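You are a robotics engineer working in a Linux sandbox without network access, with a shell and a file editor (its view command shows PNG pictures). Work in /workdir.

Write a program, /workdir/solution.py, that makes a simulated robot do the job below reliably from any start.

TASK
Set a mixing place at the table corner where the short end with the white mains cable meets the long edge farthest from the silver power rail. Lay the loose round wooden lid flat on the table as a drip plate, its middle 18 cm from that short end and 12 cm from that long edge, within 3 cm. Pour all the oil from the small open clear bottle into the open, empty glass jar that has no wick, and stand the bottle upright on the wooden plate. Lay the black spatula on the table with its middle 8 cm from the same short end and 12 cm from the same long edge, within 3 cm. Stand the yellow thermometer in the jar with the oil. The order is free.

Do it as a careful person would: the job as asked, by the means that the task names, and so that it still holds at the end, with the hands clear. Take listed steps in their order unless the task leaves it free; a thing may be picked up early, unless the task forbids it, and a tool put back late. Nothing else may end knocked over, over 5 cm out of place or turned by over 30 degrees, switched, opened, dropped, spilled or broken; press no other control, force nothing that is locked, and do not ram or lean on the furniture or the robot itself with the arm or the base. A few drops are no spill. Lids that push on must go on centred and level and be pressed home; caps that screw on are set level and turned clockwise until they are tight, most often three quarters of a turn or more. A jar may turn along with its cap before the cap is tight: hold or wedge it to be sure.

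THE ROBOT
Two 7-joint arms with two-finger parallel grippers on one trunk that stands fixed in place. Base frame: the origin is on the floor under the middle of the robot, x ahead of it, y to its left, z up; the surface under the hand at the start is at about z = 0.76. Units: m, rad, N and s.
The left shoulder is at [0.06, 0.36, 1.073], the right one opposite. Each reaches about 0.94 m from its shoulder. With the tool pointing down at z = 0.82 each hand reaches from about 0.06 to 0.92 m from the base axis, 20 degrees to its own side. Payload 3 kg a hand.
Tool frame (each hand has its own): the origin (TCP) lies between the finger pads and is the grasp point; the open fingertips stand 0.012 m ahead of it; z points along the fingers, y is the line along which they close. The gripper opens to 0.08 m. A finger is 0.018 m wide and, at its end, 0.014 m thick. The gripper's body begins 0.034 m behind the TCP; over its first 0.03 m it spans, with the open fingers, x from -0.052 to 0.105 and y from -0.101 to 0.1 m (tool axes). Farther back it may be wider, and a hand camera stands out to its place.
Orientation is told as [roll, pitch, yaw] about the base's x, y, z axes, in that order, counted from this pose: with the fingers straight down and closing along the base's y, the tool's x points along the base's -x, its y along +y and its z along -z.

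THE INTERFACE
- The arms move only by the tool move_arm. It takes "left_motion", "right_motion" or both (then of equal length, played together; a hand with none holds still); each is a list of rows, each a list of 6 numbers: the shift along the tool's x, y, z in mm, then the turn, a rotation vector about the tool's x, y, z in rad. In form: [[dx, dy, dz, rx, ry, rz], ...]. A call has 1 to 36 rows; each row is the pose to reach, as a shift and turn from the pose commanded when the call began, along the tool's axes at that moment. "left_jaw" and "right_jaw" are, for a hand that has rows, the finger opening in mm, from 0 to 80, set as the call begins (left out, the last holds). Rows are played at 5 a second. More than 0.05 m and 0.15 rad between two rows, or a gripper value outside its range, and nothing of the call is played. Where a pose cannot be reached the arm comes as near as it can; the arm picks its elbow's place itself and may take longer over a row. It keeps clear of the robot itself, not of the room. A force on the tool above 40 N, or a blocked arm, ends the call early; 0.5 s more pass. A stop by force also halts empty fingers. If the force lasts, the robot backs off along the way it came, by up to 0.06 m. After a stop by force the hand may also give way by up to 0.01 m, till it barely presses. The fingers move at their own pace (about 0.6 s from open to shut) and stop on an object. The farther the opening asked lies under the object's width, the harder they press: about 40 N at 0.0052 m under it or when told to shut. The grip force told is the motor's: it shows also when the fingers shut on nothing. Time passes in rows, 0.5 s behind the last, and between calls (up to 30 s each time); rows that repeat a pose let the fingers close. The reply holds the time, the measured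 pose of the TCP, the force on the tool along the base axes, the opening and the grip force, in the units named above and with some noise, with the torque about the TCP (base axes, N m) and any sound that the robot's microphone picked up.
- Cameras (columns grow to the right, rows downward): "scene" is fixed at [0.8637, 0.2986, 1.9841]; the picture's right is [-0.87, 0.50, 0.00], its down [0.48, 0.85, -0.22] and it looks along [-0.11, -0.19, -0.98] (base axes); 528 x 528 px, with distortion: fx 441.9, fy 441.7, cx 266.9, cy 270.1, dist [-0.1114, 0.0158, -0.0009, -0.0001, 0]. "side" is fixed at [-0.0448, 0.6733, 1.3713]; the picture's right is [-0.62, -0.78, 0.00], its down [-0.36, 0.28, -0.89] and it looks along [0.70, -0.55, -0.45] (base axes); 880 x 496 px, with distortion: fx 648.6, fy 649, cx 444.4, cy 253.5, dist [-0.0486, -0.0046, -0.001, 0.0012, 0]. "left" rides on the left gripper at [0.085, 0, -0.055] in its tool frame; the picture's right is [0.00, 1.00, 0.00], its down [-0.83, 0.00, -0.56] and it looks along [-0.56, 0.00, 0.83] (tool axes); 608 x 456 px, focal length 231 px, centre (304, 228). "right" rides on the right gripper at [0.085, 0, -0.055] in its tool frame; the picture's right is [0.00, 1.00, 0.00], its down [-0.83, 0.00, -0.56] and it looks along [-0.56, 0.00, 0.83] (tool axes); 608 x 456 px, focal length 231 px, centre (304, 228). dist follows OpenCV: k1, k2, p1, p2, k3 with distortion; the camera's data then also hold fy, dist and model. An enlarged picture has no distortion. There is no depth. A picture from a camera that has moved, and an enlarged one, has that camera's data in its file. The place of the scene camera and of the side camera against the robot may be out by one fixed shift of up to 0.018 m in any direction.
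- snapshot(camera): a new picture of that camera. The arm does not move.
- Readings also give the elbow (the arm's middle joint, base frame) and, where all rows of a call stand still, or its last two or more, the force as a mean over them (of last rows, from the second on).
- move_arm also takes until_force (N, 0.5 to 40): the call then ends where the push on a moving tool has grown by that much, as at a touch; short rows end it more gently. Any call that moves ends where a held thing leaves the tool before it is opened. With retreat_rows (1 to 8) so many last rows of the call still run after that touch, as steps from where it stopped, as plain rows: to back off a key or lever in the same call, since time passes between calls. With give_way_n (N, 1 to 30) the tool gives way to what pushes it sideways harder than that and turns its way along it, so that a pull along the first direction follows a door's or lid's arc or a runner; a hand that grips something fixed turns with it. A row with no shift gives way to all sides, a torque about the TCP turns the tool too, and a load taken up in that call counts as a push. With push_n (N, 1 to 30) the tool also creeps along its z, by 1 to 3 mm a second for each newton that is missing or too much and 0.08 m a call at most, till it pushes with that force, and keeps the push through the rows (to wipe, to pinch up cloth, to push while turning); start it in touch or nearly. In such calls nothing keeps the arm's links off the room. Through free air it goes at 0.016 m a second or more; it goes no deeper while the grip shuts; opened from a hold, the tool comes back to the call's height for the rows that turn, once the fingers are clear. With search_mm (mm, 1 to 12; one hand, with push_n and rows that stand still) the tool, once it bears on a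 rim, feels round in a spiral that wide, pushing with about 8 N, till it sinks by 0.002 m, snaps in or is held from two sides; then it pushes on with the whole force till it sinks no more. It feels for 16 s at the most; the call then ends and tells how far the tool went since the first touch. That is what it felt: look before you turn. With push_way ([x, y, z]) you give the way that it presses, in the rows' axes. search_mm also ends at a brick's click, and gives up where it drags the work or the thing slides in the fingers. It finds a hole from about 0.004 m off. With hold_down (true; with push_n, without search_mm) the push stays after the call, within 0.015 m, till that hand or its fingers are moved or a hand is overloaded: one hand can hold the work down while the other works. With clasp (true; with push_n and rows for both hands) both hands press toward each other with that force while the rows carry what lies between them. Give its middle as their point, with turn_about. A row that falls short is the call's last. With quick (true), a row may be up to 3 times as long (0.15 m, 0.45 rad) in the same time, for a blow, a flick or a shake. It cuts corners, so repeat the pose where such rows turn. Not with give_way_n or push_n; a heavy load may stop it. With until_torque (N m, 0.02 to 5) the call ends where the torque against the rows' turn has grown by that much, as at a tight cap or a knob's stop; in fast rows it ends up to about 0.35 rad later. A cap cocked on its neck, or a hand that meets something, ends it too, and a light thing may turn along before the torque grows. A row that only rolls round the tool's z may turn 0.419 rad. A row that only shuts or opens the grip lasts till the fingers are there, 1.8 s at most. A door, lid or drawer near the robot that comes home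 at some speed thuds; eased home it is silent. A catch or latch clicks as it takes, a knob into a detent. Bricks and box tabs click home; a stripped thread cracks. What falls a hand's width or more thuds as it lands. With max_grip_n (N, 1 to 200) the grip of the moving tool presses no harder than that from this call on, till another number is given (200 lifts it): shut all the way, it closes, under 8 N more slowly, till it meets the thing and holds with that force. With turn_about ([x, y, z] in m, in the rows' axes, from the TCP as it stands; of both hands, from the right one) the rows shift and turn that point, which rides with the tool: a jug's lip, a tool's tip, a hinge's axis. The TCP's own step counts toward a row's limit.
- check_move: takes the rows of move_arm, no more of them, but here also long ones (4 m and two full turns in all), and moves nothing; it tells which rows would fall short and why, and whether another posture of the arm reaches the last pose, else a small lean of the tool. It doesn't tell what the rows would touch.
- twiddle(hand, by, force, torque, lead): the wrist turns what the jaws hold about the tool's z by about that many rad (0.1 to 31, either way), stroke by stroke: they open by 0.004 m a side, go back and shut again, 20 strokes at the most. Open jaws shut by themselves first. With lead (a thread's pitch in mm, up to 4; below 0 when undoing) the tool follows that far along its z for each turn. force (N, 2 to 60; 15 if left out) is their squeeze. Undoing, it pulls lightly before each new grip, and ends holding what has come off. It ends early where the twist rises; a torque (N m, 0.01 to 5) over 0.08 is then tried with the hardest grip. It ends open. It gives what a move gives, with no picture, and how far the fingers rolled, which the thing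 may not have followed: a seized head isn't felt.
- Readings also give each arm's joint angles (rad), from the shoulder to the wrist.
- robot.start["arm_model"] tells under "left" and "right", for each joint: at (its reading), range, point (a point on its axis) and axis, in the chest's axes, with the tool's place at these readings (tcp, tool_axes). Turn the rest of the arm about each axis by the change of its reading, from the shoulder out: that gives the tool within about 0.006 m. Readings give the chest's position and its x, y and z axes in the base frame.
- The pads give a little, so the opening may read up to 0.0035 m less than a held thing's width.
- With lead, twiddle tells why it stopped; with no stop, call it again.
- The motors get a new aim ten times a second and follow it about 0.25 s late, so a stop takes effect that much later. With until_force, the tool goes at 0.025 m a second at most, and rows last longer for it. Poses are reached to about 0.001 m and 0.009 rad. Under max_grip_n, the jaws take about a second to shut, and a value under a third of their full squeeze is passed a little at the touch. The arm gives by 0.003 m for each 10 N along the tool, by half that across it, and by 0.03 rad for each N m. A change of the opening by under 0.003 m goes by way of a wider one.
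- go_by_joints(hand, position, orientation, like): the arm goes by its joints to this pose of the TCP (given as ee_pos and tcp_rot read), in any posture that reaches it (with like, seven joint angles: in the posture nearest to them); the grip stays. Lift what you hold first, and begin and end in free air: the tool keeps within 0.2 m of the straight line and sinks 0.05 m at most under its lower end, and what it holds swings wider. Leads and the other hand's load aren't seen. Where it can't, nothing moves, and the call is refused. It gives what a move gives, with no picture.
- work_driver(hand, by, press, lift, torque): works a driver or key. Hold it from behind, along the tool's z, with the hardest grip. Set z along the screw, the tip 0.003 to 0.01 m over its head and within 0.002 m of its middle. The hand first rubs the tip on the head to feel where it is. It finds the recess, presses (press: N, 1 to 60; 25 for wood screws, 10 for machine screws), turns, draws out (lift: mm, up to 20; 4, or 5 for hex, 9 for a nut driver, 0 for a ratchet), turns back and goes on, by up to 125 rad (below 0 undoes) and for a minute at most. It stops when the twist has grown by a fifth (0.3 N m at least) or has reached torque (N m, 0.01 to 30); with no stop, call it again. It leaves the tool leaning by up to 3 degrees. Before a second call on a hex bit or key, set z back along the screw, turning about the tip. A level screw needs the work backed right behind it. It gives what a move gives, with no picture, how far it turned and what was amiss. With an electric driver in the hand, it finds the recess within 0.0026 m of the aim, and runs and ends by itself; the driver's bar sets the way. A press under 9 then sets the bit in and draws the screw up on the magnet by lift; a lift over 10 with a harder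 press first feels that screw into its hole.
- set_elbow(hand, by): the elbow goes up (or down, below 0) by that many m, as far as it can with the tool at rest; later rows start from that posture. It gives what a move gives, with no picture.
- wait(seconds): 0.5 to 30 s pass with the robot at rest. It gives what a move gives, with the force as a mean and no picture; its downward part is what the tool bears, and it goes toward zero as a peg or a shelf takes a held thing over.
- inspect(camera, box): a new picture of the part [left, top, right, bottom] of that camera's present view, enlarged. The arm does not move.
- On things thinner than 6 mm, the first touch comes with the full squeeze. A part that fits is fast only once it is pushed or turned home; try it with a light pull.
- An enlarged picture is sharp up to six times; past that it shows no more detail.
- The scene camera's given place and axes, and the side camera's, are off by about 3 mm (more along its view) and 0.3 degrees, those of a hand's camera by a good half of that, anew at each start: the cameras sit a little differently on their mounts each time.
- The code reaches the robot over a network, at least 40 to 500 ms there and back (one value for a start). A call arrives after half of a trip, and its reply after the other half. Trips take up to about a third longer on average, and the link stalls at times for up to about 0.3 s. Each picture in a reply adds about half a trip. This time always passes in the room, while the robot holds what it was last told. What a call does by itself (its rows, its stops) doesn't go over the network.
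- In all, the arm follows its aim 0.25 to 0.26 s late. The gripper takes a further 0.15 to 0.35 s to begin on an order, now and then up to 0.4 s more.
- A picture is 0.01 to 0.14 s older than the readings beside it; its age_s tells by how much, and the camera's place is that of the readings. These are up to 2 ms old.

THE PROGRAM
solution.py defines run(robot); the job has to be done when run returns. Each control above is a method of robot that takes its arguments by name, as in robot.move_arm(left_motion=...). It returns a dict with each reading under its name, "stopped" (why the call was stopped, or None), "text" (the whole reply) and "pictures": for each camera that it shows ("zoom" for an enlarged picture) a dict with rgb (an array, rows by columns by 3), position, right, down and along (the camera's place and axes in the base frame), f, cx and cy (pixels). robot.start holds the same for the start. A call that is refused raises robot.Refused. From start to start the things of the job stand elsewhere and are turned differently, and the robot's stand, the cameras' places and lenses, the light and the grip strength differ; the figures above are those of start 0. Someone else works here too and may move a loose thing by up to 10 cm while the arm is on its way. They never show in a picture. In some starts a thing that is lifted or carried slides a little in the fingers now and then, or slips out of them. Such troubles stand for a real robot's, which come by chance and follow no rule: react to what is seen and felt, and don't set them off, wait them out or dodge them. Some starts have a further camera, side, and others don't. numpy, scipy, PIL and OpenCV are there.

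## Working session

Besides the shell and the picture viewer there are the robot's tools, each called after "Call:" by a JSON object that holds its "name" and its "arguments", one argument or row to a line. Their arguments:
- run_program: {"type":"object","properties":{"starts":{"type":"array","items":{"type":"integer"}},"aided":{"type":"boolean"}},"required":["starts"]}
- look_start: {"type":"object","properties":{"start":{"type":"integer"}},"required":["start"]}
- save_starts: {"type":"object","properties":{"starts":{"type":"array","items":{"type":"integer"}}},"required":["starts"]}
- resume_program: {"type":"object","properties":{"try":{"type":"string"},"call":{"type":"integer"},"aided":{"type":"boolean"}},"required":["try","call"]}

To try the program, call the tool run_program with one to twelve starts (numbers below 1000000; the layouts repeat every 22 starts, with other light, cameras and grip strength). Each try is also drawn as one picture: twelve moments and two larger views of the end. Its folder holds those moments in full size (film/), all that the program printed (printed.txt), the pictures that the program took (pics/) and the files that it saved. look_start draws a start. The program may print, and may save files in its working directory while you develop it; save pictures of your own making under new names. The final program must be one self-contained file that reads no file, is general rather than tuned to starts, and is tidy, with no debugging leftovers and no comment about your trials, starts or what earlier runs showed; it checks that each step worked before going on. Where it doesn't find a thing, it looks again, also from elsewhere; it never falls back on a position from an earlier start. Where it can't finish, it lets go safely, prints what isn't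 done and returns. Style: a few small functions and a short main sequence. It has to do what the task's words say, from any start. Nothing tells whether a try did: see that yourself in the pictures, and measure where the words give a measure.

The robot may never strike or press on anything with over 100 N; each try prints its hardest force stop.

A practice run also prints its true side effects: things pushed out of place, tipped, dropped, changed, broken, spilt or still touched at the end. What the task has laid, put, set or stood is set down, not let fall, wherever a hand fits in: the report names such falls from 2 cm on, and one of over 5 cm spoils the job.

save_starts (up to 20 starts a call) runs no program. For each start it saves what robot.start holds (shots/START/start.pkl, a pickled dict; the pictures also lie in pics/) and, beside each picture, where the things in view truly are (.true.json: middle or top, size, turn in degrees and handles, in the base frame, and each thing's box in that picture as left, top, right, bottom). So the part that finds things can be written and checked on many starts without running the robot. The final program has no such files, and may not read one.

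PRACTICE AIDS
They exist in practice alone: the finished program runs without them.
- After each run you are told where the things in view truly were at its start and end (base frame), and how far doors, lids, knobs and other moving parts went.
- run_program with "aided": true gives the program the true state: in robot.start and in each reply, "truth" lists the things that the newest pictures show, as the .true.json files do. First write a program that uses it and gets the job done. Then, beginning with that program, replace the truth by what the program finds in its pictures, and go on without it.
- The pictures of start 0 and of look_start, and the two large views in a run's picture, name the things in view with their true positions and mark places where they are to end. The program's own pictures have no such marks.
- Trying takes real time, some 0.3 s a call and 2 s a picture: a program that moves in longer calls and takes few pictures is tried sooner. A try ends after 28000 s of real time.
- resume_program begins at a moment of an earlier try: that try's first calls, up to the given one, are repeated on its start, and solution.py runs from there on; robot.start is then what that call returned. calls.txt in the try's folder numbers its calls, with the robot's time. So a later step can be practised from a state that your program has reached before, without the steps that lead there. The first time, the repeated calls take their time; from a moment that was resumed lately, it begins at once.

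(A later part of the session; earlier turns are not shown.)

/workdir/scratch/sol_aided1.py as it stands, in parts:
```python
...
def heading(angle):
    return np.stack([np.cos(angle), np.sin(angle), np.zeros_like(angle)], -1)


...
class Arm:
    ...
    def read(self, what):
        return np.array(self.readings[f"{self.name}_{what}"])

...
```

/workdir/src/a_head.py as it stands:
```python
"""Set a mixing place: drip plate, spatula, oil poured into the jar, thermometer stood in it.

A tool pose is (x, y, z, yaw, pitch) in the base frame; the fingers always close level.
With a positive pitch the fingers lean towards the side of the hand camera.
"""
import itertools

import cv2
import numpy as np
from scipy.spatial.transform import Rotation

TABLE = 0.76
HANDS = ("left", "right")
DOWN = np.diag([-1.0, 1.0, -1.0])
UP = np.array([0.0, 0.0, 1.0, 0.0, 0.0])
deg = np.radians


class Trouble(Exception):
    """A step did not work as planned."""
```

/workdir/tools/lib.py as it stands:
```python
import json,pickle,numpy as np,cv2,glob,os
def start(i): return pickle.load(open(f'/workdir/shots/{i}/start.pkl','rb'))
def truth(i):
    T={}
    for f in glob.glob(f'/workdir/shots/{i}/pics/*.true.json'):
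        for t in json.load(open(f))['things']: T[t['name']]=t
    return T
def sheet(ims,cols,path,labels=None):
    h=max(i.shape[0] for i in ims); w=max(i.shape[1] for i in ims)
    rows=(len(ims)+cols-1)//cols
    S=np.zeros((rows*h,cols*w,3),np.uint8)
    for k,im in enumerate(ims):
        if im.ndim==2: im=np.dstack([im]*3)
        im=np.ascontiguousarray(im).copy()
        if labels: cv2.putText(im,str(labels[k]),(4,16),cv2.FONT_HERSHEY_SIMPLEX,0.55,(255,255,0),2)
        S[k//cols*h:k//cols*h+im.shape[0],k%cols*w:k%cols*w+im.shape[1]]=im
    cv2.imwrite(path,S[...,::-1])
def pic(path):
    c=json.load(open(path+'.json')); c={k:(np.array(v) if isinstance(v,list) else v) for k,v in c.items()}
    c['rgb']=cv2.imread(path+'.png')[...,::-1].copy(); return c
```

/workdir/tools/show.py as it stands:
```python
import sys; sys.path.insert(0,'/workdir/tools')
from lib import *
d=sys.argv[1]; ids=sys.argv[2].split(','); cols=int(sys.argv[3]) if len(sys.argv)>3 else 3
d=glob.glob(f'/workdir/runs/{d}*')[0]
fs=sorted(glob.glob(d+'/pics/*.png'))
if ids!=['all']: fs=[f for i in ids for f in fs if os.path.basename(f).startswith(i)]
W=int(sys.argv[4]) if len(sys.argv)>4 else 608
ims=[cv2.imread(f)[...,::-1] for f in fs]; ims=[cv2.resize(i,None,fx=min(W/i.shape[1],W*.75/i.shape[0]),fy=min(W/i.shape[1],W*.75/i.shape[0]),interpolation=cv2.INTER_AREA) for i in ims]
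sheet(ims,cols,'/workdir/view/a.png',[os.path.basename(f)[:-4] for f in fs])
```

Call:
{"name": "run_program", "arguments": {
  "starts": [10,5],
  "aided": true
}}

```text
start 10: the program ran to its end; ended at 31 s after 18 calls; force stops 0; side effects: none; picture: runs/012_start10/film.png
truly, at the start (base frame, m): wooden lid middle [0.643, -0.163, 0.771], turned -135.0 degrees; class table top [1.167, 0.417, 0.76], turned -135.0 degrees; oil bottle middle [0.746, 0.004, 0.805], turned -43.0 degrees; candle jar middle [0.559, 0.111, 0.8], turned 60.0 degrees; spatula middle [0.605, 0.201, 0.765], turned -45.0 degrees; thermometer middle [0.701, 0.26, 0.775], turned -135.0 degrees; jar top [0.559, 0.111, 0.77], turned 60.0 degrees; bottle stand middle [1.239, 0.212, 0.78], turned -60.0 degrees; wick tube middle [0.496, -0.243, 0.766], turned -132.0 degrees; probe cap middle [0.649, 0.312, 0.766], turned -135.0 degrees; melter lid middle [0.839, -0.065, 0.938], turned -127.0 degrees; laminated menu middle [0.686, -0.194, 0.761], turned -43.0 degrees; laminated guide middle [0.689, -0.195, 0.762], turned -44.0 degrees; care card middle [0.681, -0.248, 0.762], turned -43.0 degrees; work mat middle [0.698, -0.194, 0.76], turned -43.0 degrees; melter lid middle [0.925, 0.15, 0.938], turned 124.0 degrees
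truly, at the end (base frame, m): wooden lid middle [0.643, -0.163, 0.771], turned -135.0 degrees; class table top [1.167, 0.417, 0.76], turned -135.0 degrees; oil bottle middle [0.746, 0.004, 0.805], turned -43.0 degrees; candle jar middle [0.559, 0.111, 0.8], turned 60.0 degrees; spatula middle [0.605, 0.201, 0.765], turned -45.0 degrees; thermometer middle [0.701, 0.26, 0.775], turned -135.0 degrees; jar top [0.559, 0.111, 0.77], turned 60.0 degrees; bottle stand middle [1.239, 0.212, 0.78], turned -60.0 degrees; wick tube middle [0.496, -0.243, 0.766], turned -132.0 degrees; probe cap middle [0.649, 0.312, 0.766], turned -135.0 degrees; laminated menu middle [0.686, -0.194, 0.761], turned -43.0 degrees; laminated guide middle [0.689, -0.195, 0.762], turned -44.0 degrees; care card middle [0.681, -0.248, 0.762], turned -43.0 degrees; work mat middle [0.698, -0.194, 0.76], turned -43.0 degrees; wick sticker middle [0.644, 0.022, 0.762], turned -121.0 degrees; sticker backing middle [0.644, 0.023, 0.761], turned -121.0 degrees
[[-2.8, 2.3, 0.8], [-2.6, 2.5, 0.8], [-2.6, 2.5, 0.9]] [0.0, 0.0, 0.0]
[[0.6, 5.0, 0.9], [0.7, 5.0, 0.5], [0.7, 5.1, 0.5]] [0.0, 0.0, 0.0]
[[1.9, 0.4, -0.4], [1.8, 0.4, -0.3], [1.8, 0.4, -0.3]] [0.0, 0.0, 0.0]
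[[0.1, -0.7, 0.5], [0.2, -0.7, 0.7], [0.2, -0.7, 0.6]] [0.0, 0.0, 0.0]
[[0.2, -1.1, 0.6], [0.2, -1.1, 0.6], [0.2, -1.1, 0.6]] [0.0, 0.0, 0.0]
[[1.4, -0.5, 0.8], [1.3, -0.5, 0.7], [1.3, -0.5, 0.7]] [0.0, 0.0, 0.0]

start 5: the program ran to its end; ended at 30 s after 18 calls; force stops 0; side effects: none; picture: runs/012_start5/film.png
truly, at the start (base frame, m): wooden lid middle [0.643, -0.163, 0.771], turned -135.0 degrees; class table top [1.167, 0.417, 0.76], turned -135.0 degrees; oil bottle middle [0.746, 0.004, 0.805], turned -43.0 degrees; candle jar middle [0.503, 0.149, 0.8], turned -98.0 degrees; spatula middle [0.617, 0.171, 0.765], turned -45.0 degrees; thermometer middle [0.701, 0.26, 0.775], turned -135.0 degrees; jar top [0.503, 0.149, 0.77], turned -98.0 degrees; bottle stand middle [1.215, 0.237, 0.78], turned -53.0 degrees; wick tube middle [0.496, -0.243, 0.766], turned -132.0 degrees; melter lid middle [0.839, -0.065, 0.938], turned -127.0 degrees; care card middle [0.681, -0.248, 0.762], turned -43.0 degrees; laminated menu middle [0.686, -0.194, 0.761], turned -43.0 degrees; laminated guide middle [0.689, -0.195, 0.762], turned -44.0 degrees; work mat middle [0.698, -0.194, 0.76], turned -43.0 degrees; probe cap middle [0.649, 0.312, 0.766], turned -135.0 degrees
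truly, at the end (base frame, m): wooden lid middle [0.643, -0.163, 0.771], turned -135.0 degrees; class table top [1.167, 0.417, 0.76], turned -135.0 degrees; oil bottle middle [0.746, 0.004, 0.805], turned -43.0 degrees; candle jar middle [0.503, 0.149, 0.8], turned -98.0 degrees; spatula middle [0.617, 0.171, 0.765], turned -45.0 degrees; thermometer middle [0.701, 0.26, 0.775], turned -135.0 degrees; jar top [0.503, 0.149, 0.77], turned -98.0 degrees; bottle stand middle [1.215, 0.237, 0.78], turned -53.0 degrees; wick tube middle [0.496, -0.243, 0.766], turned -132.0 degrees; care card middle [0.681, -0.248, 0.762], turned -43.0 degrees; laminated menu middle [0.686, -0.194, 0.761], turned -43.0 degrees; laminated guide middle [0.689, -0.195, 0.762], turned -44.0 degrees; work mat middle [0.698, -0.194, 0.76], turned -43.0 degrees; probe cap middle [0.649, 0.312, 0.766], turned -135.0 degrees
[[3.3, 1.7, -3.5], [3.4, 1.8, -3.6], [3.4, 1.8, -3.6]] [0.0, 0.0, 0.0]
[[1.0, -0.5, -1.9], [1.0, -0.7, -1.8], [1.0, -0.7, -1.9]] [0.0, 0.0, 0.0]
[[1.1, -0.7, -1.8], [1.0, -0.6, -1.7], [1.0, -0.6, -1.7]] [0.0, 0.0, 0.0]
[[0.1, 0.3, -0.1], [0.1, 0.3, -0.1], [0.1, 0.3, -0.1]] [0.0, 0.0, 0.0]
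[[0.2, 0.3, -0.1], [0.3, 0.3, -0.1], [0.3, 0.3, -0.1]] [0.0, 0.0, 0.0]
[[0.3, 0.2, 0.2], [0.3, 0.1, 0.2], [0.3, 0.1, 0.2]] [0.0, 0.0, 0.0]
```

```bash
cd /workdir && cat > src/c1_pic.py <<'E'
# ---------------------------------------------------------------- pictures

class Picture:
    """A camera picture, in logarithmic colour with the camera's cast taken out."""

    def __init__(self, data, shift=0.0):
        self.data, self.position = data, np.array(data["position"]) + shift
        self.axes = np.array([data["right"], data["down"], data["along"]]).T
        self.size = np.array(data["rgb"].shape[1::-1])
        colour = np.log(data["rgb"].astype(np.float32) + 12)
        self.colour = colour - np.median(colour - colour.mean(2, keepdims=True), axis=(0, 1))
        self.edge_maps = {}

    def pixels(self, points):
        """Where points in the base frame lie in the picture, as complex numbers column + 1j * row."""
        seen = (points - self.position) @ self.axes
        flat = (seen[..., 0] + 1j * seen[..., 1]) / np.maximum(seen[..., 2], 1e-3)
        if "dist" in self.data:
            square = np.minimum(np.abs(flat) ** 2, 1.5)
            flat = flat * (1 + self.data["dist"][0] * square + self.data["dist"][1] * square ** 2)
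        return self.data["f"] * flat + complex(self.data["cx"] - 0.5, self.data["cy"] - 0.5)

    def shows(self, points):
        at = self.pixels(points)
        return (at.real > 1) & (at.imag > 1) & (at.real < self.size[0] - 2) & (at.imag < self.size[1] - 2)

    def colours(self, points):
        return sample(self.colour, self.pixels(points))


def sample(image, at):
    """The image's values at complex pixel places; zero outside."""
    flat = np.resize(at.astype(np.complex64), (at.size // 1000 + 1, 1000))
    values = cv2.remap(image, flat.view(np.float32).reshape(*flat.shape, 2), None, cv2.INTER_LINEAR)
    return values.reshape(flat.size, -1)[:at.size].reshape(*at.shape, -1)


def slopes(image):
    """The gradient of an image as complex numbers."""
    return (cv2.Sobel(image, cv2.CV_32F, 1, 0) + 1j * cv2.Sobel(image, cv2.CV_32F, 0, 1)) / 8


def table_grid(middle, angle, reach, cell):
    """A square of points at table height; its columns run along `angle`."""
    steps = np.arange(-reach, reach + cell / 2, cell)
    return (np.array([*middle[:2], TABLE]) + steps[None, :, None] * heading(angle)
            + steps[:, None, None] * heading(angle + np.pi / 2))


def camera_shift(scene, hand_pictures):
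    """The correction of the scene camera's place that makes the table top match the hands' views."""
    def flat_edges(picture, points):
        slope = slopes(cv2.GaussianBlur(picture.colours(points).mean(2), (0, 0), 1.2))
        inside = cv2.erode(picture.shows(points).astype(np.uint8), np.ones((9, 9)))
        edges = inside * slope ** 2 / (np.abs(slope) ** 2 + 0.05 ** 2)
        return np.dstack([edges.real, edges.imag]).astype(np.float32)

    cell, margin, found = 0.002, 18, []
    grid = table_grid([0.62, 0], 0.0, 0.4, cell)
    from_hands = sum(flat_edges(picture, grid) for picture in hand_pictures)[margin:-margin, margin:-margin]
    for rise in np.arange(-0.024, 0.025, 0.004):
        fit = cv2.matchTemplate(flat_edges(scene, grid - [0, 0, rise]), from_hands, cv2.TM_CCORR_NORMED)
        _, best, _, (column, row) = cv2.minMaxLoc(fit)
        found.append((best, (margin - column) * cell, (margin - row) * cell, rise))
    return np.array(max(found)[1:]), max(found)[0]


# ---------------------------------------------------------------- the table

def cloth_mask(picture, grid):
    """The table's black cloth in a view from above, and where the picture shows the room at all."""
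    grey = picture.colours(grid).mean(2)
    valid = picture.shows(grid) & ((grid[..., 0] > 0.2) | (np.abs(grid[..., 1]) > 0.55))
    dark = valid & (grey < np.percentile(grey[valid], 12) + 0.45)
    dark = cv2.morphologyEx(dark.astype(np.uint8), cv2.MORPH_CLOSE, np.ones((5, 5)))
    _, labels, stats, _ = cv2.connectedComponentsWithStats(dark)
    return grey, labels == 1 + stats[1:, cv2.CC_STAT_AREA].argmax(), valid


def first_edge(cloth, valid):
    """Rows and columns along the topmost straight edge of the cloth; None if it is out of view."""
    columns = np.flatnonzero(cloth.any(0))
    rows = cloth.argmax(0)[columns]
    seen = valid[np.maximum(rows - 4, 0), columns]
    support = np.convolve(np.bincount(rows[seen], minlength=len(cloth)), np.ones(3), "same")
    if support.max() < 55:
        return None
    top = np.argmax(support >= 55)
    on_edge = seen & (np.abs(rows - top - support[top:top + 5].argmax()) <= 3)
    return rows[on_edge], columns[on_edge]


def find_corner(picture):
    """The corner of the mixing place, and the directions away from its short end and its long edge."""
    cell = 0.004
    grey, cloth, valid = cloth_mask(picture, table_grid([0.8, 0], 0.0, 1.3, cell))
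    slope = slopes(cv2.GaussianBlur(cloth.astype(np.float32), (0, 0), 3))
    angle = np.angle(np.sum(slope ** 4 * cv2.erode(valid.astype(np.uint8), np.ones((21, 21))))) / 4
    grid = table_grid([0.8, 0], angle, 1.3, cell)
    grey, cloth, valid = cloth_mask(picture, grid)
    bright = (valid & ~cloth).astype(np.float32)
    thin_and_white = cv2.morphologyEx(grey, cv2.MORPH_TOPHAT, np.ones((7, 7))) > 0.7
    corners = []
    for flip, turns in itertools.product((1, -1), range(4)):
        points, on_cloth, in_view, light, white = (
            np.rot90(layer, turns)[::flip] for layer in (grid, cloth, valid, bright, thin_and_white))
        long_edge, short_end = first_edge(on_cloth, in_view), first_edge(on_cloth.T, in_view.T)
        if long_edge is None or short_end is None:
            continue
        top, left = int(np.median(long_edge[0])), int(np.median(short_end[0]))
        band, flank = cv2.blur(light, (170, 11)), cv2.blur(on_cloth.astype(np.float32), (170, 7))
        rail = (band * np.roll(flank, 20, 0) * np.roll(flank, -20, 0)).max(1)
        row = rail.argmax()
        cable = white[max(row - 15, 0):row + 15, left + 5:left + 45].any(0).mean()
        farthest = row - top > np.flatnonzero(on_cloth.any(1)).max() - row or row - top > 120
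        corners.append((farthest * rail[row] * cable, points[long_edge], points[short_end[::-1]], points[top + 50, left + 50]))
    if not corners or max(c[0] for c in corners) < 0.15:
        return None
    _, long_edge, short_end, inside = max(corners, key=lambda c: c[0])
    spread = np.vstack([long_edge - long_edge.mean(0), np.cross(short_end - short_end.mean(0), [0, 0, 1])])
    along = np.linalg.svd(spread, full_matrices=False)[2][0]
    across = np.cross(along, [0, 0, 1])
    corner = along * np.median(short_end @ along) + across * np.median(long_edge @ across) + [0, 0, TABLE]
    return corner, along * np.sign((inside - corner) @ along), across * np.sign((inside - corner) @ across)
E
cat > tools/t_table.py <<'E'
import sys,time; sys.path.insert(0,'/workdir/tools')
from lib import *
exec(''.join(open(f'/workdir/src/{f}.py').read() for f in ('a_head','b_motion','c1_pic')))
def true_frame(T):
    t=T['class table']; a=deg(t['yaw'])+np.pi; u=heading(a); v=heading(a-np.pi/2)
    return np.array([*t['top'][:2],TABLE])-0.99*u-0.341*v,u,v
if __name__=='__main__':
  for i in map(int,sys.argv[1:]) if len(sys.argv)>1 else range(40):
    P=start(i)['pictures']; T=truth(i); C,u,v=true_frame(T); t=time.time()
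    sh,q=camera_shift(Picture(P['scene']),[Picture(P[h]) for h in HANDS])
    r=find_corner(Picture(P['scene'],sh))
    cam=np.array(P['scene']['position'])-C
    print(i,np.round(sh*1000).astype(int),round(q,2),'cam uv',np.round([cam@u,cam@v],2),end=' ')
    if r is None: print('NONE'); continue
    print('err',np.round(1000*np.array([(r[0]-C)@u,(r[0]-C)@v])),round(np.degrees(np.arctan2(r[1]@v,r[1]@u)),1),round(r[2]@v,1),round(time.time()-t,1))
E
python3 tools/t_table.py
```

```text
0 [ 4 22  0] 0.54 cam uv [0.69 0.21] err [2. 3.] 0.2 1.0 0.7
1 [ 0  0 24] 0.57 cam uv [0.48 0.43] err [1. 5.] -0.2 1.0 0.5
2 [12  4  4] 0.6 cam uv [0.29 0.21] err [3. 4.] 0.1 1.0 0.5
3 [-2 -4  4] 0.57 cam uv [0.54 0.14] err [5. 4.] 0.1 1.0 0.5
4 [-8  6  8] 0.57 cam uv [0.51 0.52] err [3. 5.] 0.0 1.0 0.5
5 [12  2 12] 0.57 cam uv [0.68 0.25] err [7. 5.] -0.1 1.0 0.6
6 [  6 -14   0] 0.56 cam uv [0.67 0.12] err [10.  5.] 0.1 1.0 0.5
7 [14 12  4] 0.5 cam uv [0.73 0.37] err [4. 7.] -0.1 1.0 0.4
8 [-2 -8  0] 0.58 cam uv [0.62 0.28] err [3. 9.] -0.2 1.0 0.5
9 [  6 -10   8] 0.52 cam uv [0.8  0.44] err [-0. 10.] -0.5 1.0 0.5
10 [2 6 0] 0.6 cam uv [0.51 0.29] err [5. 3.] 0.2 1.0 0.5
11 [-6 -2 -4] 0.55 cam uv [0.78 0.41] err [7. 5.] -0.0 1.0 0.5
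12 [ -2 -12   4] 0.5 cam uv [0.47 0.45] err [3. 8.] -0.1 1.0 0.5
13 [18  4  8] 0.51 cam uv [0.71 0.54] err [5. 4.] 0.2 1.0 0.5
14 [12 -4 12] 0.47 cam uv [0.46 0.58] err [-1. 11.] -0.2 1.0 0.5
15 [10 12 16] 0.56 cam uv [0.38 0.42] err [3. 4.] 0.1 1.0 0.4
16 [10  6 20] 0.53 cam uv [0.74 0.43] err [1. 2.] 0.1 1.0 0.4
17 [  0 -14   4] 0.55 cam uv [0.76 0.42] err [6. 7.] -0.1 1.0 0.5
18 [ -2 -14   4] 0.51 cam uv [0.42 0.41] err [3. 8.] -0.1 1.0 0.5
19 [-4 -6 12] 0.59 cam uv [0.21 0.43] err [4. 9.] -0.1 1.0 0.5
20 [0 4 8] 0.66 cam uv [0.39 0.24] err [3. 6.] 0.1 1.0 0.5
21 [ 6 10  8] 0.57 cam uv [0.45 0.14] err [3. 5.] -0.1 1.0 0.4
22 [2 4 8] 0.54 cam uv [0.58 0.52] err [ 2. 12.] -0.3 1.0 0.5
23 [ -6 -14  12] 0.58 cam uv [0.69 0.25] err [3. 5.] -0.4 1.0 0.5
24 [10  2 -4] 0.51 cam uv [0.18 0.3 ] err [3. 3.] -0.0 1.0 0.5
25 [-2  2  4] 0.5 cam uv [0.47 0.47] err [1. 7.] -0.2 1.0 0.5
26 [-10  16   0] 0.55 cam uv [0.68 0.36] err [3. 7.] -0.2 1.0 0.5
27 [-12   4   8] 0.51 cam uv [0.59 0.28] err [3. 5.] -0.1 1.0 0.5
28 [12  4  4] 0.52 cam uv [0.67 0.52] err [4. 8.] 0.1 1.0 0.5
29 [-8  2 16] 0.6 cam uv [0.23 0.11] err [3. 0.] 0.0 1.0 0.5
30 [ 4 12  8] 0.48 cam uv [0.58 0.53] err [5. 6.] 0.0 1.0 0.4
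31 [-8 10  4] 0.65 cam uv [0.36 0.29] err [6. 6.] 0.0 1.0 0.5
32 [-6 -8  4] 0.56 cam uv [0.4  0.12] err [3. 6.] -0.4 1.0 0.5
33 [-2  0  0] 0.62 cam uv [0.42 0.13] err [8. 6.] 0.2 1.0 0.5
34 [0 0 0] 0.53 cam uv [0.48 0.6 ] err [1. 8.] -0.1 1.0 0.5
35 [-14  -6   8] 0.53 cam uv [0.65 0.33] err [3. 5.] -0.1 1.0 0.5
36 [ 6 -2  8] 0.58 cam uv [0.65 0.53] err [-1.  4.] 0.1 1.0 0.5
37 [24  2  0] 0.55 cam uv [0.64 0.2 ] err [6. 5.] -0.2 1.0 0.5
38 [  6 -10  -8] 0.54 cam uv [0.54 0.43] err [9. 7.] 0.1 1.0 0.5
39 [ 8 16  4] 0.51 cam uv [0.84 0.45] err [6. 5.] 0.1 1.0 0.5
```

```bash
cd /workdir && cat > tools/rect.py <<'E'
import sys; sys.path.insert(0,'/workdir/tools')
from t_table import *
def load(run,n):
    f=glob.glob(f'/workdir/runs/{run}/pics/{n}_*.png')[0][:-4]; return pic(f)
def rect(c,P,a,z,X,Y,cell,gain=1.0):
    p=Picture(c); xs=np.arange(X[0],X[1],cell); ys=np.arange(Y[1],Y[0],-cell)
    G=np.array([P[0],P[1],TABLE+z])+xs[None,:,None]*heading(a)+ys[:,None,None]*heading(a+np.pi/2)
    im=np.clip(255*(sample(c['rgb'],p.pixels(G))/255.*gain)**0.6,0,255).astype(np.uint8).copy()
    for x in np.arange(np.ceil(X[0]*100),X[1]*100):
        cv2.line(im,(int((x/100-X[0])/cell),0),(int((x/100-X[0])/cell),12 if x%5 else len(ys) if x==0 else 30),(255,0,0),1)
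    for y in np.arange(np.ceil(Y[0]*100),Y[1]*100):
        cv2.line(im,(0,int((Y[1]-y/100)/cell)),(12 if y else len(xs),int((Y[1]-y/100)/cell)),(255,0,0),1)
    return im
if __name__=='__main__':
    T=truth(7); s=T['spatula']; t=T['thermometer']; a=deg(t['yaw']-90); h=np.array(t['centre'])-0.069*heading(a)
    ims=[rect(load('010_start7','038'),s['centre'],deg(s['yaw']),.006,(-.12,.12),(-.03,.03),.0002),
         rect(load('010_start7','010'),s['centre'],deg(s['yaw']),.006,(-.12,.12),(-.03,.03),.0002),
         rect(load('010_start7','093'),h,a,.026,(-.05,.19),(-.03,.03),.0002),
         rect(load('010_start7','010'),h,a,.008,(-.05,.19),(-.03,.03),.0002)]
    sheet(ims,1,'/workdir/view/a.png')
E
python3 tools/rect.py; cp view/a.png view/b.png; python3 tools/show.py 010_start7 033,053,060,062,066,070,077,080,095,100,102,103,110,113,117 5 330
```

```text
(no output)
```

View /workdir/view/b.png

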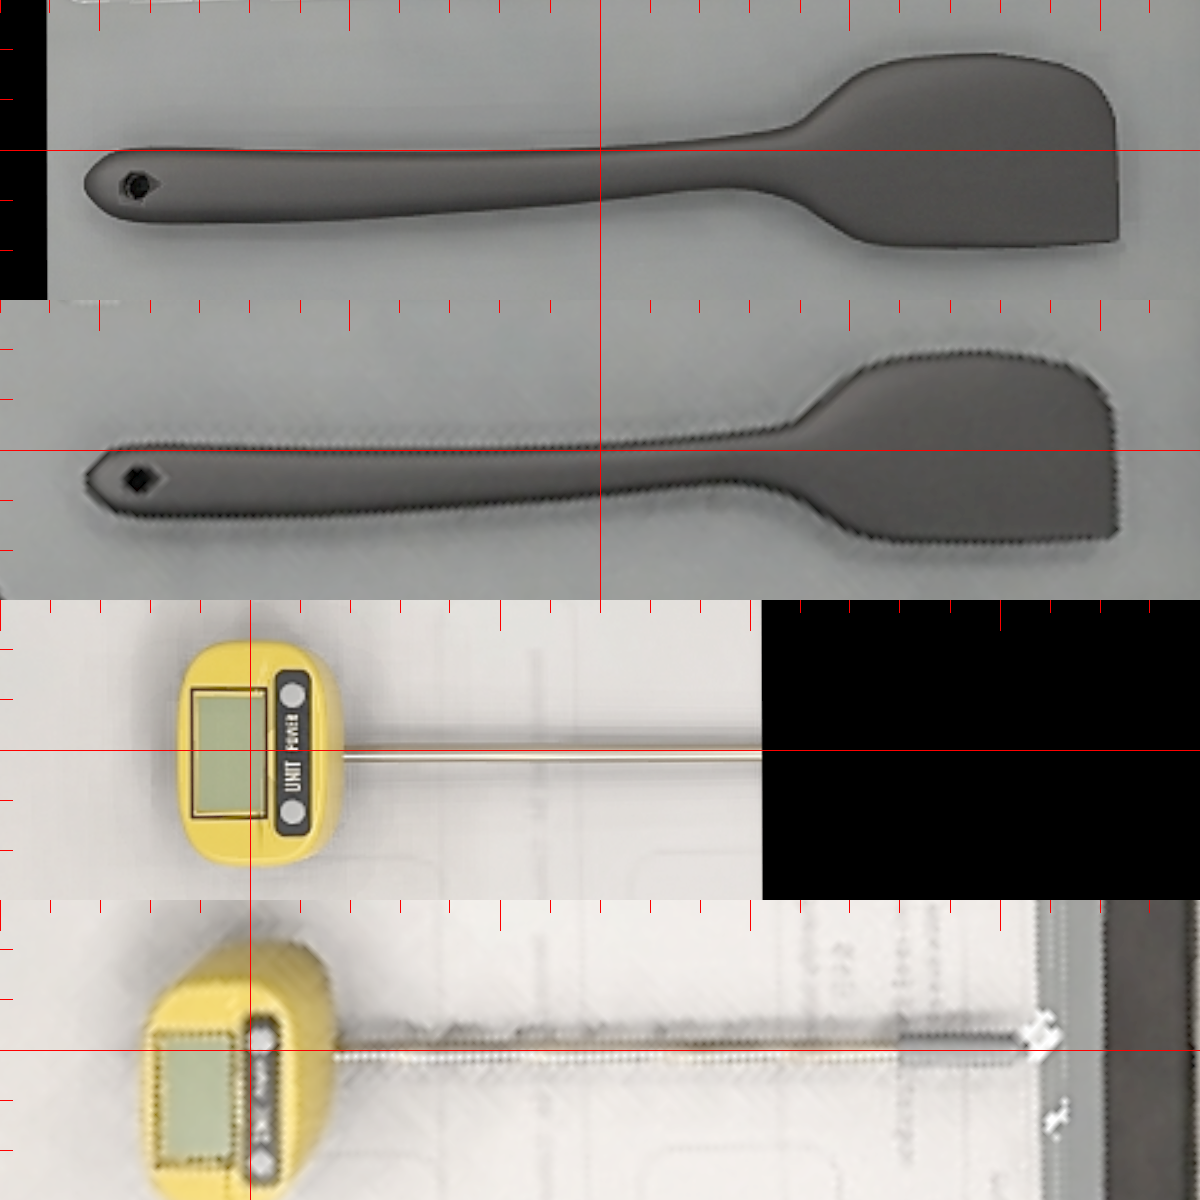

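View /workdir/view/a.png

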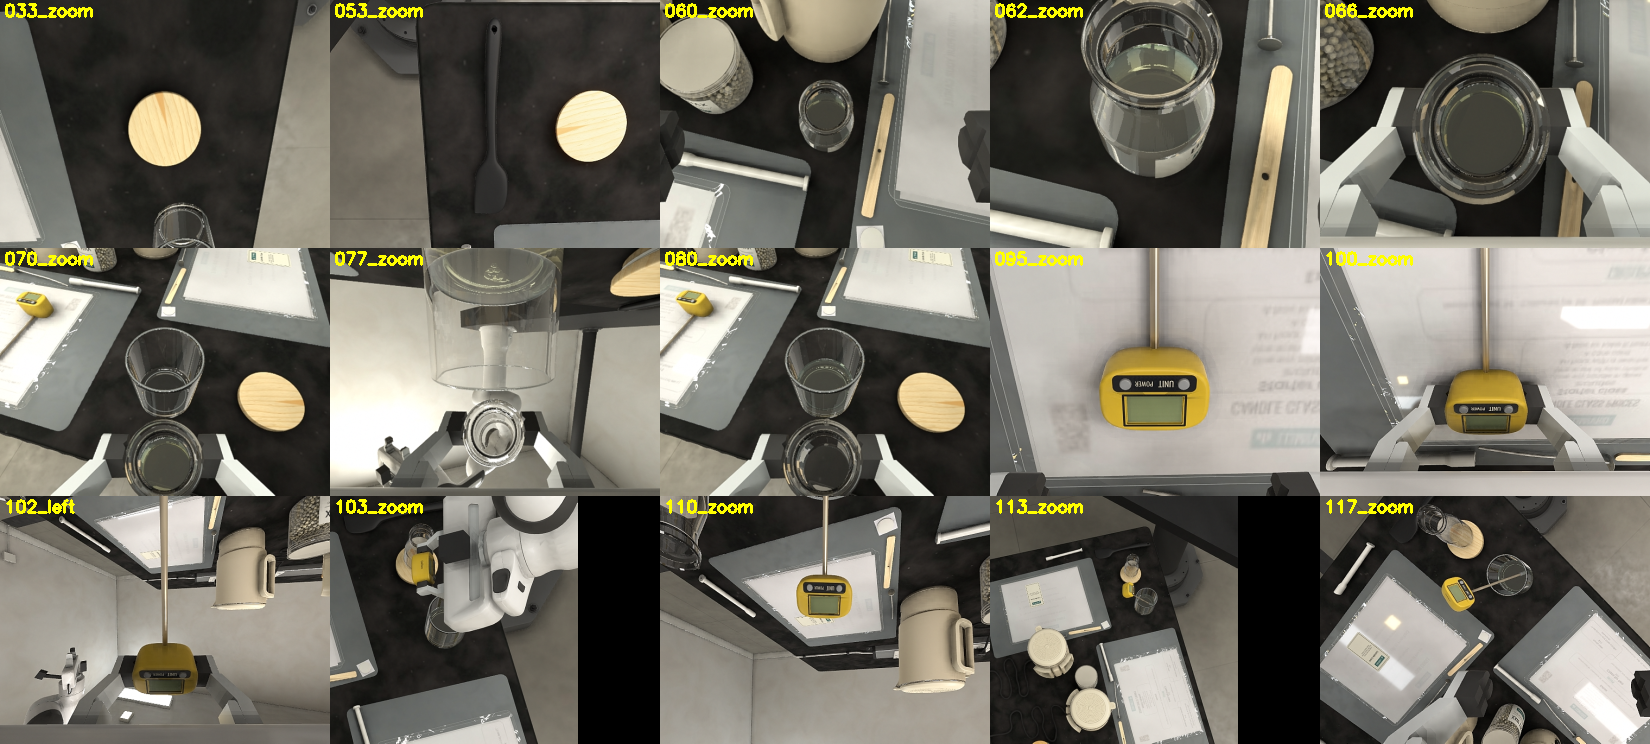

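```bash
cd /workdir && python3 - <<'E'
s=open('src/c1_pic.py').read()
s=s.replace('''        return sample(self.colour, self.pixels(points))
''','''        return sample(self.colour, self.pixels(points))

    def edge_map(self, blur):
        """Per pixel a complex number: twice the angle of the gradient, and how much it stands out."""
        if not self.edge_maps:
            slope = slopes(cv2.GaussianBlur(self.colour, (0, 0), 0.8))
            square = (slope ** 2).sum(2)
            self.edge_maps[0] = np.dstack([square.real, square.imag, (np.abs(slope) ** 2).sum(2)])
        if blur not in self.edge_maps:
            raw = self.edge_maps[0]
            near, wide = cv2.GaussianBlur(raw, (0, 0), blur), cv2.GaussianBlur(raw[..., 2], (0, 0), 2 * blur + 1)
            level = 0.7 * near[..., 2] + 0.3 * wide + 2 * np.median(raw[..., 2]) + 1e-6
            self.edge_maps[blur] = (near[..., :2] / level[..., None]).astype(np.float32)
        return self.edge_maps[blur]

    def edge_fit(self, strokes, slack):
        """How well the strokes (..., n, 2, 3) lie along edges, give or take `slack` metres."""
        ends = self.pixels(strokes)
        distance = np.linalg.norm(strokes.reshape(-1, 3)[::97].mean(0) - self.position)
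        blur = float(np.clip(np.round(0.5 * slack * self.data["f"] / distance, 1), 0.7, 25))
        edges = sample(self.edge_map(blur), ends.mean(-1))
        direction = (ends[..., 1] - ends[..., 0]) ** 2
        return -((edges[..., 0] * direction.real + edges[..., 1] * direction.imag) / (np.abs(direction) + 1e-9)).mean(-1)
''')
s=s.replace("    return rows[on_edge], columns[on_edge]","    return rows[on_edge] - 1, columns[on_edge]")
open('src/c1_pic.py','w').write(s)
E
cat > src/c2_things.py <<'E'
# ---------------------------------------------------------------- the things

def strokes(corners, z, count, closed=True):
    """Short strokes spread evenly along a polygon at height z, all given in mm."""
    corners = np.array([*corners, corners[0]] if closed else corners, float)
    run = np.append(0, np.cumsum(np.linalg.norm(np.diff(corners, axis=0), axis=1)))
    at = (np.arange(count)[:, None] + 0.5) * run[-1] / count + [-0.5, 0.5]
    return np.stack([np.interp(at, run, corners[:, 0]), np.interp(at, run, corners[:, 1]), np.full(at.shape, z)], -1) / 1000


def ring(radius, z, count=24):
    return strokes(radius * heading(deg(np.arange(0, 360, 2)))[:, :2], z, count)


def rounded_box(x0, x1, half, bevel):
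    side = [(x0, half - bevel), (x0 + 0.3 * bevel, half - 0.3 * bevel), (x0 + bevel, half),
            (x1 - bevel, half), (x1 - 0.3 * bevel, half - 0.3 * bevel), (x1, half - bevel)]
    return side + [(x, -y) for x, y in side[::-1]]


def ramp(value, low, high):
    return np.clip((value - low) / (high - low), 0, 1)


def is_wood(colours):
    return ramp(np.median(colours[..., 0] - colours[..., 2], -1), 0.12, 0.25)


def is_yellow(colours):
    return ramp(np.median(colours[..., 1] - colours[..., 2], -1), 0.25, 0.55)


def is_black(colours):
    return ramp(np.median(colours.mean(-1), -1), 4.8, 4.4)


def is_pale(colours):
    return ramp(np.percentile(colours.mean(-1), 25, -1), 4.3, 4.7)


def is_clear(colours):
    """The first half of the colours, inside a rim, is neither tinted nor much brighter than the rest."""
    inside, outside = np.split(colours, 2, -2)
    return (1 - is_wood(inside)) * ramp(inside.mean(-1).min(-1) - outside.mean(-1).min(-1), 1.0, 0.6)


class Kind(NamedTuple):
    """What a thing looks like, in its own axes with the origin under it."""
    radius: float
    height: float
    outline: np.ndarray
    spots: np.ndarray
    colour_test: Callable
    long: bool = False


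SPATULA_EDGE = ((-103, -7), (-100, -2), (-93, 0), (-50, -0.5), (0, 0.5), (38, 4.5), (53, 16), (65, 19), (80, 19), (95, 16),
                (102, 9), (103.5, -18), (80, -19.5), (55, -19), (38, -9.5), (25, -7.5), (0, -10), (-45, -13.5), (-90, -14.5),
                (-99, -12))
PROBE_TIP = np.array([0.154, 0, 0.006])
KINDS = {
    "lid": Kind(0.037, 0.018, np.vstack([ring(36.5, 18, 36), ring(36.5, 9, 12)]), ring(30, 18, 8)[:, 0], is_wood),
    "jar": Kind(0.036, 0.079, np.vstack([ring(35, 78.5, 36), ring(34.5, 3, 18), ring(32, 10, 10)]),
                np.vstack([ring(28, 79, 10)[:, 0], ring(44, 79, 10)[:, 0]]), is_clear),
    "bottle": Kind(0.0245, 0.091, np.vstack([ring(20, 87, 24), ring(16, 91, 18), ring(23.5, 46, 12), ring(23.5, 3, 12)]),
                   np.vstack([ring(11, 91, 8)[:, 0], ring(30, 91, 8)[:, 0]]), is_clear),
    "spatula": Kind(0.0, 0.012, np.vstack([strokes(SPATULA_EDGE, 6, 36), strokes(SPATULA_EDGE[5:15], 4, 16, False)]),
                    strokes([(-80, -7), (0, -5), (90, 0)], 6, 7, False)[:, 0], is_black, True),
    "thermometer": Kind(0.028, 0.028, np.vstack([
        strokes(rounded_box(-14.5, 14.5, 22.5, 10), 25, 16), strokes(rounded_box(-11.5, 3.5, 13, 1), 28, 10),
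        strokes(rounded_box(5, 12, 16.5, 2), 28, 8), strokes([(20, 1.8), (150, 1.8)], 7, 10, False),
        strokes([(20, -1.8), (150, -1.8)], 7, 10, False)]),
        np.array([(x, y, 0.027) for x in (-0.006, 0.0) for y in (-0.018, 0.018)]), is_yellow, True),
    "melter": Kind(0.072, 0.187, ring(53, 181, 36), ring(42, 184, 12)[:, 0], is_pale),
    "closed jar": Kind(0.038, 0.092, ring(35.5, 88, 36), ring(28, 88, 12)[:, 0], is_pale),
}


def placed(points, places):
    """A thing's own points in the base frame, for one place (x, y, z, angle) or an array of places."""
    places = np.asarray(places, float)
    places = places.reshape(*places.shape[:-1], *[1] * (points.ndim - 1), 4)
    flat = (points[..., 0] + 1j * points[..., 1]) * np.exp(1j * places[..., 3])
    return np.stack([flat.real + places[..., 0], flat.imag + places[..., 1], points[..., 2] + places[..., 2]], -1)


def climb(score, guesses, steps, slack, finest):
    """Improve the best guesses in ever smaller steps; returns them and their scores, best first."""
    moves = np.array(list(itertools.product(*[(0, -step, step) if step else (0,) for step in steps])))
    values = np.concatenate([score(part, slack) for part in np.array_split(guesses, len(guesses) // 4000 + 1)])
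    guesses, keep = guesses[np.argsort(-values)], 240
    while slack > finest:
        moves, slack, guesses, keep = moves / 2, slack / 2, guesses[:keep], max(keep // 2, 12)
        for _ in range(2):
            trials = guesses[:, None] + moves
            values = score(trials, slack)
            guesses, first = np.unique(trials[np.arange(len(trials)), values.argmax(1)].round(6), axis=0, return_index=True)
            values = values.max(1)[first]
        order = np.argsort(-values)
        guesses, values = guesses[order], values[order]
    return guesses, values


def find(picture, name, middle, reach):
    """The best places of a thing within `reach` of `middle`, and how well each fits the picture."""
    kind = KINDS[name]

    def score(places, slack):
        return (picture.edge_fit(placed(kind.outline, places), slack)
                * kind.colour_test(picture.colours(placed(kind.spots, places))))

    cell = 0.006 if kind.long else 0.004
    spots = table_grid(middle, 0.0, reach, cell).reshape(-1, 3) + [0, 0, middle[2] - TABLE]
    spots = spots[np.linalg.norm(spots - middle[:3], axis=1) <= reach]
    angles = deg(np.arange(0, 360, 6)) if kind.long else [0.0]
    guesses = np.column_stack([np.repeat(spots, len(angles), 0), np.tile(angles, len(spots))])
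    likely = kind.colour_test(picture.colours(placed(kind.spots, guesses))) > 0.3
    return climb(score, guesses[likely] if likely.any() else guesses[:1], [cell, cell, 0, deg(6) * kind.long], cell, 0.0004)
E
sed -i 's/^import itertools$/import itertools\nfrom typing import Callable, NamedTuple/' src/a_head.py
cat > tools/t_find.py <<'E'
import sys,time; sys.path.insert(0,'/workdir/tools')
from lib import *
exec(''.join(open(f'/workdir/src/{f}.py').read() for f in ('a_head','b_motion','c1_pic','c2_things')))
NAMES = {"lid": "wooden lid", "jar": "candle jar", "bottle": "oil bottle", "thermometer": "thermometer", "spatula": "spatula"}
def true_place(T,n):
    t=T[NAMES[n]]; p=np.array([*t['centre'][:2],TABLE]); a=deg(t.get('yaw',0))
    if n=='thermometer': a-=np.pi/2; p=p-0.069*heading(a)
    return np.array([*p,a if KINDS[n].long else 0])
def true_frame(T):
    t=T['class table']; a=deg(t['yaw'])+np.pi; u=heading(a); v=heading(a-np.pi/2)
    return np.array([*t['top'][:2],TABLE])-0.99*u-0.341*v,u,v
def load(run,n):
    f=glob.glob(f'/workdir/runs/{run}/pics/{n}_*.png')[0][:-4]; return pic(f)
def report(p,n,mid,reach,tp):
    t=time.time(); g,v=find(p,n,mid,reach); e=g[0]-tp
    far=np.linalg.norm(g[:,:2]-g[0,:2],axis=1)>0.02
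    return f"{n[:4]} {v[0]:.2f}/{v[far].max() if far.any() else 0:.2f} e{e[0]*1000:.0f},{e[1]*1000:.0f}"+(f",{np.degrees(np.angle(np.exp(1j*e[3]))):.0f}°" if KINDS[n].long else '')+f" {time.time()-t:.1f}s"
if __name__=='__main__':
  for i in (2,4,5,7,9,10):
    P=start(i)['pictures']; T=truth(i); C,u,v=true_frame(T)
    sh,q=camera_shift(Picture(P['scene']),[Picture(P[h]) for h in HANDS])
    p=Picture(load(f'010_start{i}','005'),sh); mid=C+.32*u+.22*v
    print(i,' | '.join(report(p,n,mid,0.45,true_place(T,n)) for n in NAMES))
    for n in ('melter','closed jar'):
        g,s=find(p,n,mid,0.5); out=[]
        for a,b in zip(g,s):
            if all(np.linalg.norm(a[:2]-o[0][:2])>0.03 for o in out): out.append((a,b))
        print('   ',n,[(round((a[:3]-C)@u,3).item(),round((a[:3]-C)@v,3).item(),round(b,2).item()) for a,b in out])
E
python3 tools/t_find.py
```

```text
2 lid 1.11/0.00 e1,-1 0.1s | jar 0.79/0.45 e0,-1 0.7s | bott 0.75/0.49 e4,-1 0.6s | ther 0.89/0.00 e1,-0,1° 0.9s | spat 1.10/0.66 e2,0,-0° 6.8s
    melter [(0.635, 0.366, 0.76), (0.427, 0.455, 0.63), (0.414, 0.425, 0.48)]
    closed jar [(0.216, 0.372, 1.06), (0.521, 0.358, 1.03)]
4 lid 1.08/0.00 e0,0 0.1s | jar 0.77/0.54 e2,1 0.6s | bott 0.75/0.55 e-1,1 0.6s | ther 0.82/0.00 e0,2,2° 0.9s | spat 1.07/0.62 e1,0,-0° 6.7s
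    melter [(0.427, 0.457, 0.71), (0.621, 0.369, 0.7)]
    closed jar [(0.227, 0.388, 1.05), (0.52, 0.357, 1.05), (0.324, 0.047, 0.67)]
5 lid 1.02/0.00 e3,0 0.1s | jar 0.81/0.43 e0,1 0.6s | bott 0.47/0.45 e5,1 0.6s | ther 0.85/0.00 e3,4,3° 0.8s | spat 1.07/0.59 e3,3,-0° 7.1s
    melter [(0.431, 0.457, 0.68), (0.626, 0.362, 0.61)]
    closed jar [(0.24, 0.375, 1.07), (0.523, 0.358, 1.01)]
7 lid 1.01/0.00 e2,-1 0.1s | jar 0.80/0.39 e-0,-1 0.6s | bott 0.54/0.43 e3,2 0.6s | ther 0.82/0.00 e2,2,2° 0.9s | spat 1.07/0.66 e2,1,-0° 6.4s
    melter [(0.644, 0.367, 0.74), (0.432, 0.459, 0.68)]
    closed jar [(0.241, 0.382, 1.06), (0.523, 0.358, 1.0)]
9 lid 0.99/0.00 e3,-2 0.1s | jar 0.90/0.41 e-0,-2 0.6s | bott 0.53/0.44 e2,-0 0.5s | ther 0.82/0.00 e1,2,-2° 0.8s | spat 1.04/0.67 e1,-1,0° 5.8s
    melter [(0.431, 0.46, 0.65), (0.631, 0.377, 0.62)]
    closed jar [(0.244, 0.388, 1.05), (0.522, 0.359, 1.02), (0.344, 0.041, 0.92)]
10 lid 1.08/0.00 e-1,0 0.1s | jar 0.83/0.52 e-0,-0 0.6s | bott 0.73/0.46 e-3,-1 0.6s | ther 0.85/0.00 e-0,-0,1° 0.8s | spat 1.04/0.60 e0,-0,-0° 5.8s
    melter [(0.619, 0.359, 0.7), (0.426, 0.453, 0.64), (0.492, 0.11, 0.46)]
    closed jar [(0.518, 0.355, 1.19), (0.226, 0.375, 1.06)]
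```

```bash
cd /workdir && cat > tools/t_rings.py <<'E'
import sys; sys.path.insert(0,'/workdir/tools')
from t_find import *
import t_find
def scan(items,rs,zs,slack,title):
    M=np.zeros((len(zs),len(rs)))
    for p,pl in items:
        for a,z in enumerate(zs):
            M[a]+=[p.edge_fit(placed(ring(r,z,48),pl),slack) for r in rs]
    M/=len(items); print(title); print('     ',' '.join(f'{r:4.1f}' for r in rs))
    for z,m in zip(zs,M): print(f'{z:5.0f}',' '.join(f'{int(x*100):4d}' for x in m))
items=[]; crops=[]
for i in (2,4,7,9):
    run=f'010_start{i}'; T=truth(i); tp=true_place(T,'bottle')
    for f in sorted(glob.glob(f'/workdir/runs/{run}/pics/*zoom.png')):
        n=os.path.basename(f)[:3]; c=pic(f[:-4]); p=Picture(c)
        d=np.linalg.norm(p.position-tp[:3])
        if 50<int(n)<66 and d<0.45 and p.shows(tp[:3]+[0,0,.09]) and d>0.19:
            g,v=find(p,'bottle',tp[:3],0.02); print(i,n,round(d,2),v[0].round(2),((g[0]-tp)*1000).round(1)[:2]); items.append((p,g[0]))
scan(items,np.arange(13,26.5,1),[0,4,8,20,40,44,48,52,70,76,80,83,86,89,92],0.0005,'bottle hand')
ims=[]
for i in (2,4,5,7,9,10):
    c=load(f'010_start{i}','005'); P=start(i)['pictures']; sh,q=camera_shift(Picture(P['scene']),[Picture(P[h]) for h in HANDS]); p=Picture(c,sh)
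    a=p.pixels(true_place(truth(i),'bottle')[:3]+[0,0,.05]); ims.append(cv2.resize(cv2.getRectSubPix(c['rgb'],(64,64),(a.real,a.imag)),None,fx=4,fy=4,interpolation=cv2.INTER_CUBIC))
    crops.append((p,np.array([*truth(i)['melter lid']['centre'][:2],TABLE,0]))) if 'melter lid' in truth(i) else 0
    g,s=find(p,'melter',true_frame(truth(i))[0]+0.42*heading(deg(45))+.45*heading(deg(-45)),0.05)
    a=p.pixels(g[0][:3]+[0,0,.18]); im=c['rgb'].copy()
    for q in p.pixels(placed(KINDS['melter'].outline[:,0],g[0])): im[int(q.imag+.5),int(q.real+.5)]=(255,0,0)
    ims.append(cv2.resize(cv2.getRectSubPix(im,(128,128),(a.real,a.imag)),None,fx=2,fy=2,interpolation=cv2.INTER_CUBIC))
sheet(ims[::2]+ims[1::2],6,'/workdir/view/a.png')
E
python3 tools/t_rings.py
```

```text
2 059 0.38 0.72 [ 3.2 -0.5]
2 061 0.22 0.38 [2.2 0.8]
4 061 0.37 0.67 [2.8 0.7]
4 063 0.21 0.33 [1.5 1.5]
7 060 0.38 0.65 [1.5 1.3]
7 062 0.21 0.31 [0.  0.3]
9 061 0.38 0.67 [1.8 0.7]
9 063 0.22 0.31 [4. 3.]
bottle hand
      13.0 14.0 15.0 16.0 17.0 18.0 19.0 20.0 21.0 22.0 23.0 24.0 25.0 26.0
    0    9    6    7    6    9    5    9   15   19   26   34   38   37   38
    4    6   11    7    3    4    6    7   15   24   27   34   37   37   44
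    8    6    6    7    3    2    6   10   19   25   31   35   37   38   45
   20    4    3    3    0    6   19   23   32   30   34   30   33   35   32
   40   24   22   24   21   16   10    9   15   19   30   46   49   39   43
   44   21   24   19   19   19   19   22   21   25   25   32   41   45   39
   48   22   25   21   21   28   32   29   24   19   20   28   35   48   42
   52   24   27   30   31   38   30   27   24   22   24   29   36   42   42
   70   31   41   51   59   62   55   51   48   45   40   31   30   23   16
   76   14   26   42   58   74   77   66   55   42   42   32   15    7    8
   80   14   29   52   65   68   65   63   54   56   49   26    7    1    1
   83   31   39   43   48   56   63   55   64   60   43   24    4    0    0
   86   33   32   32   38   45   57   61   66   53   38   24    4   -1    0
   89   25   27   28   31   38   45   62   64   43   36   22   11    0   -1
   92   23   25   26   32   31   42   51   52   44   29   21   12    6    1
```

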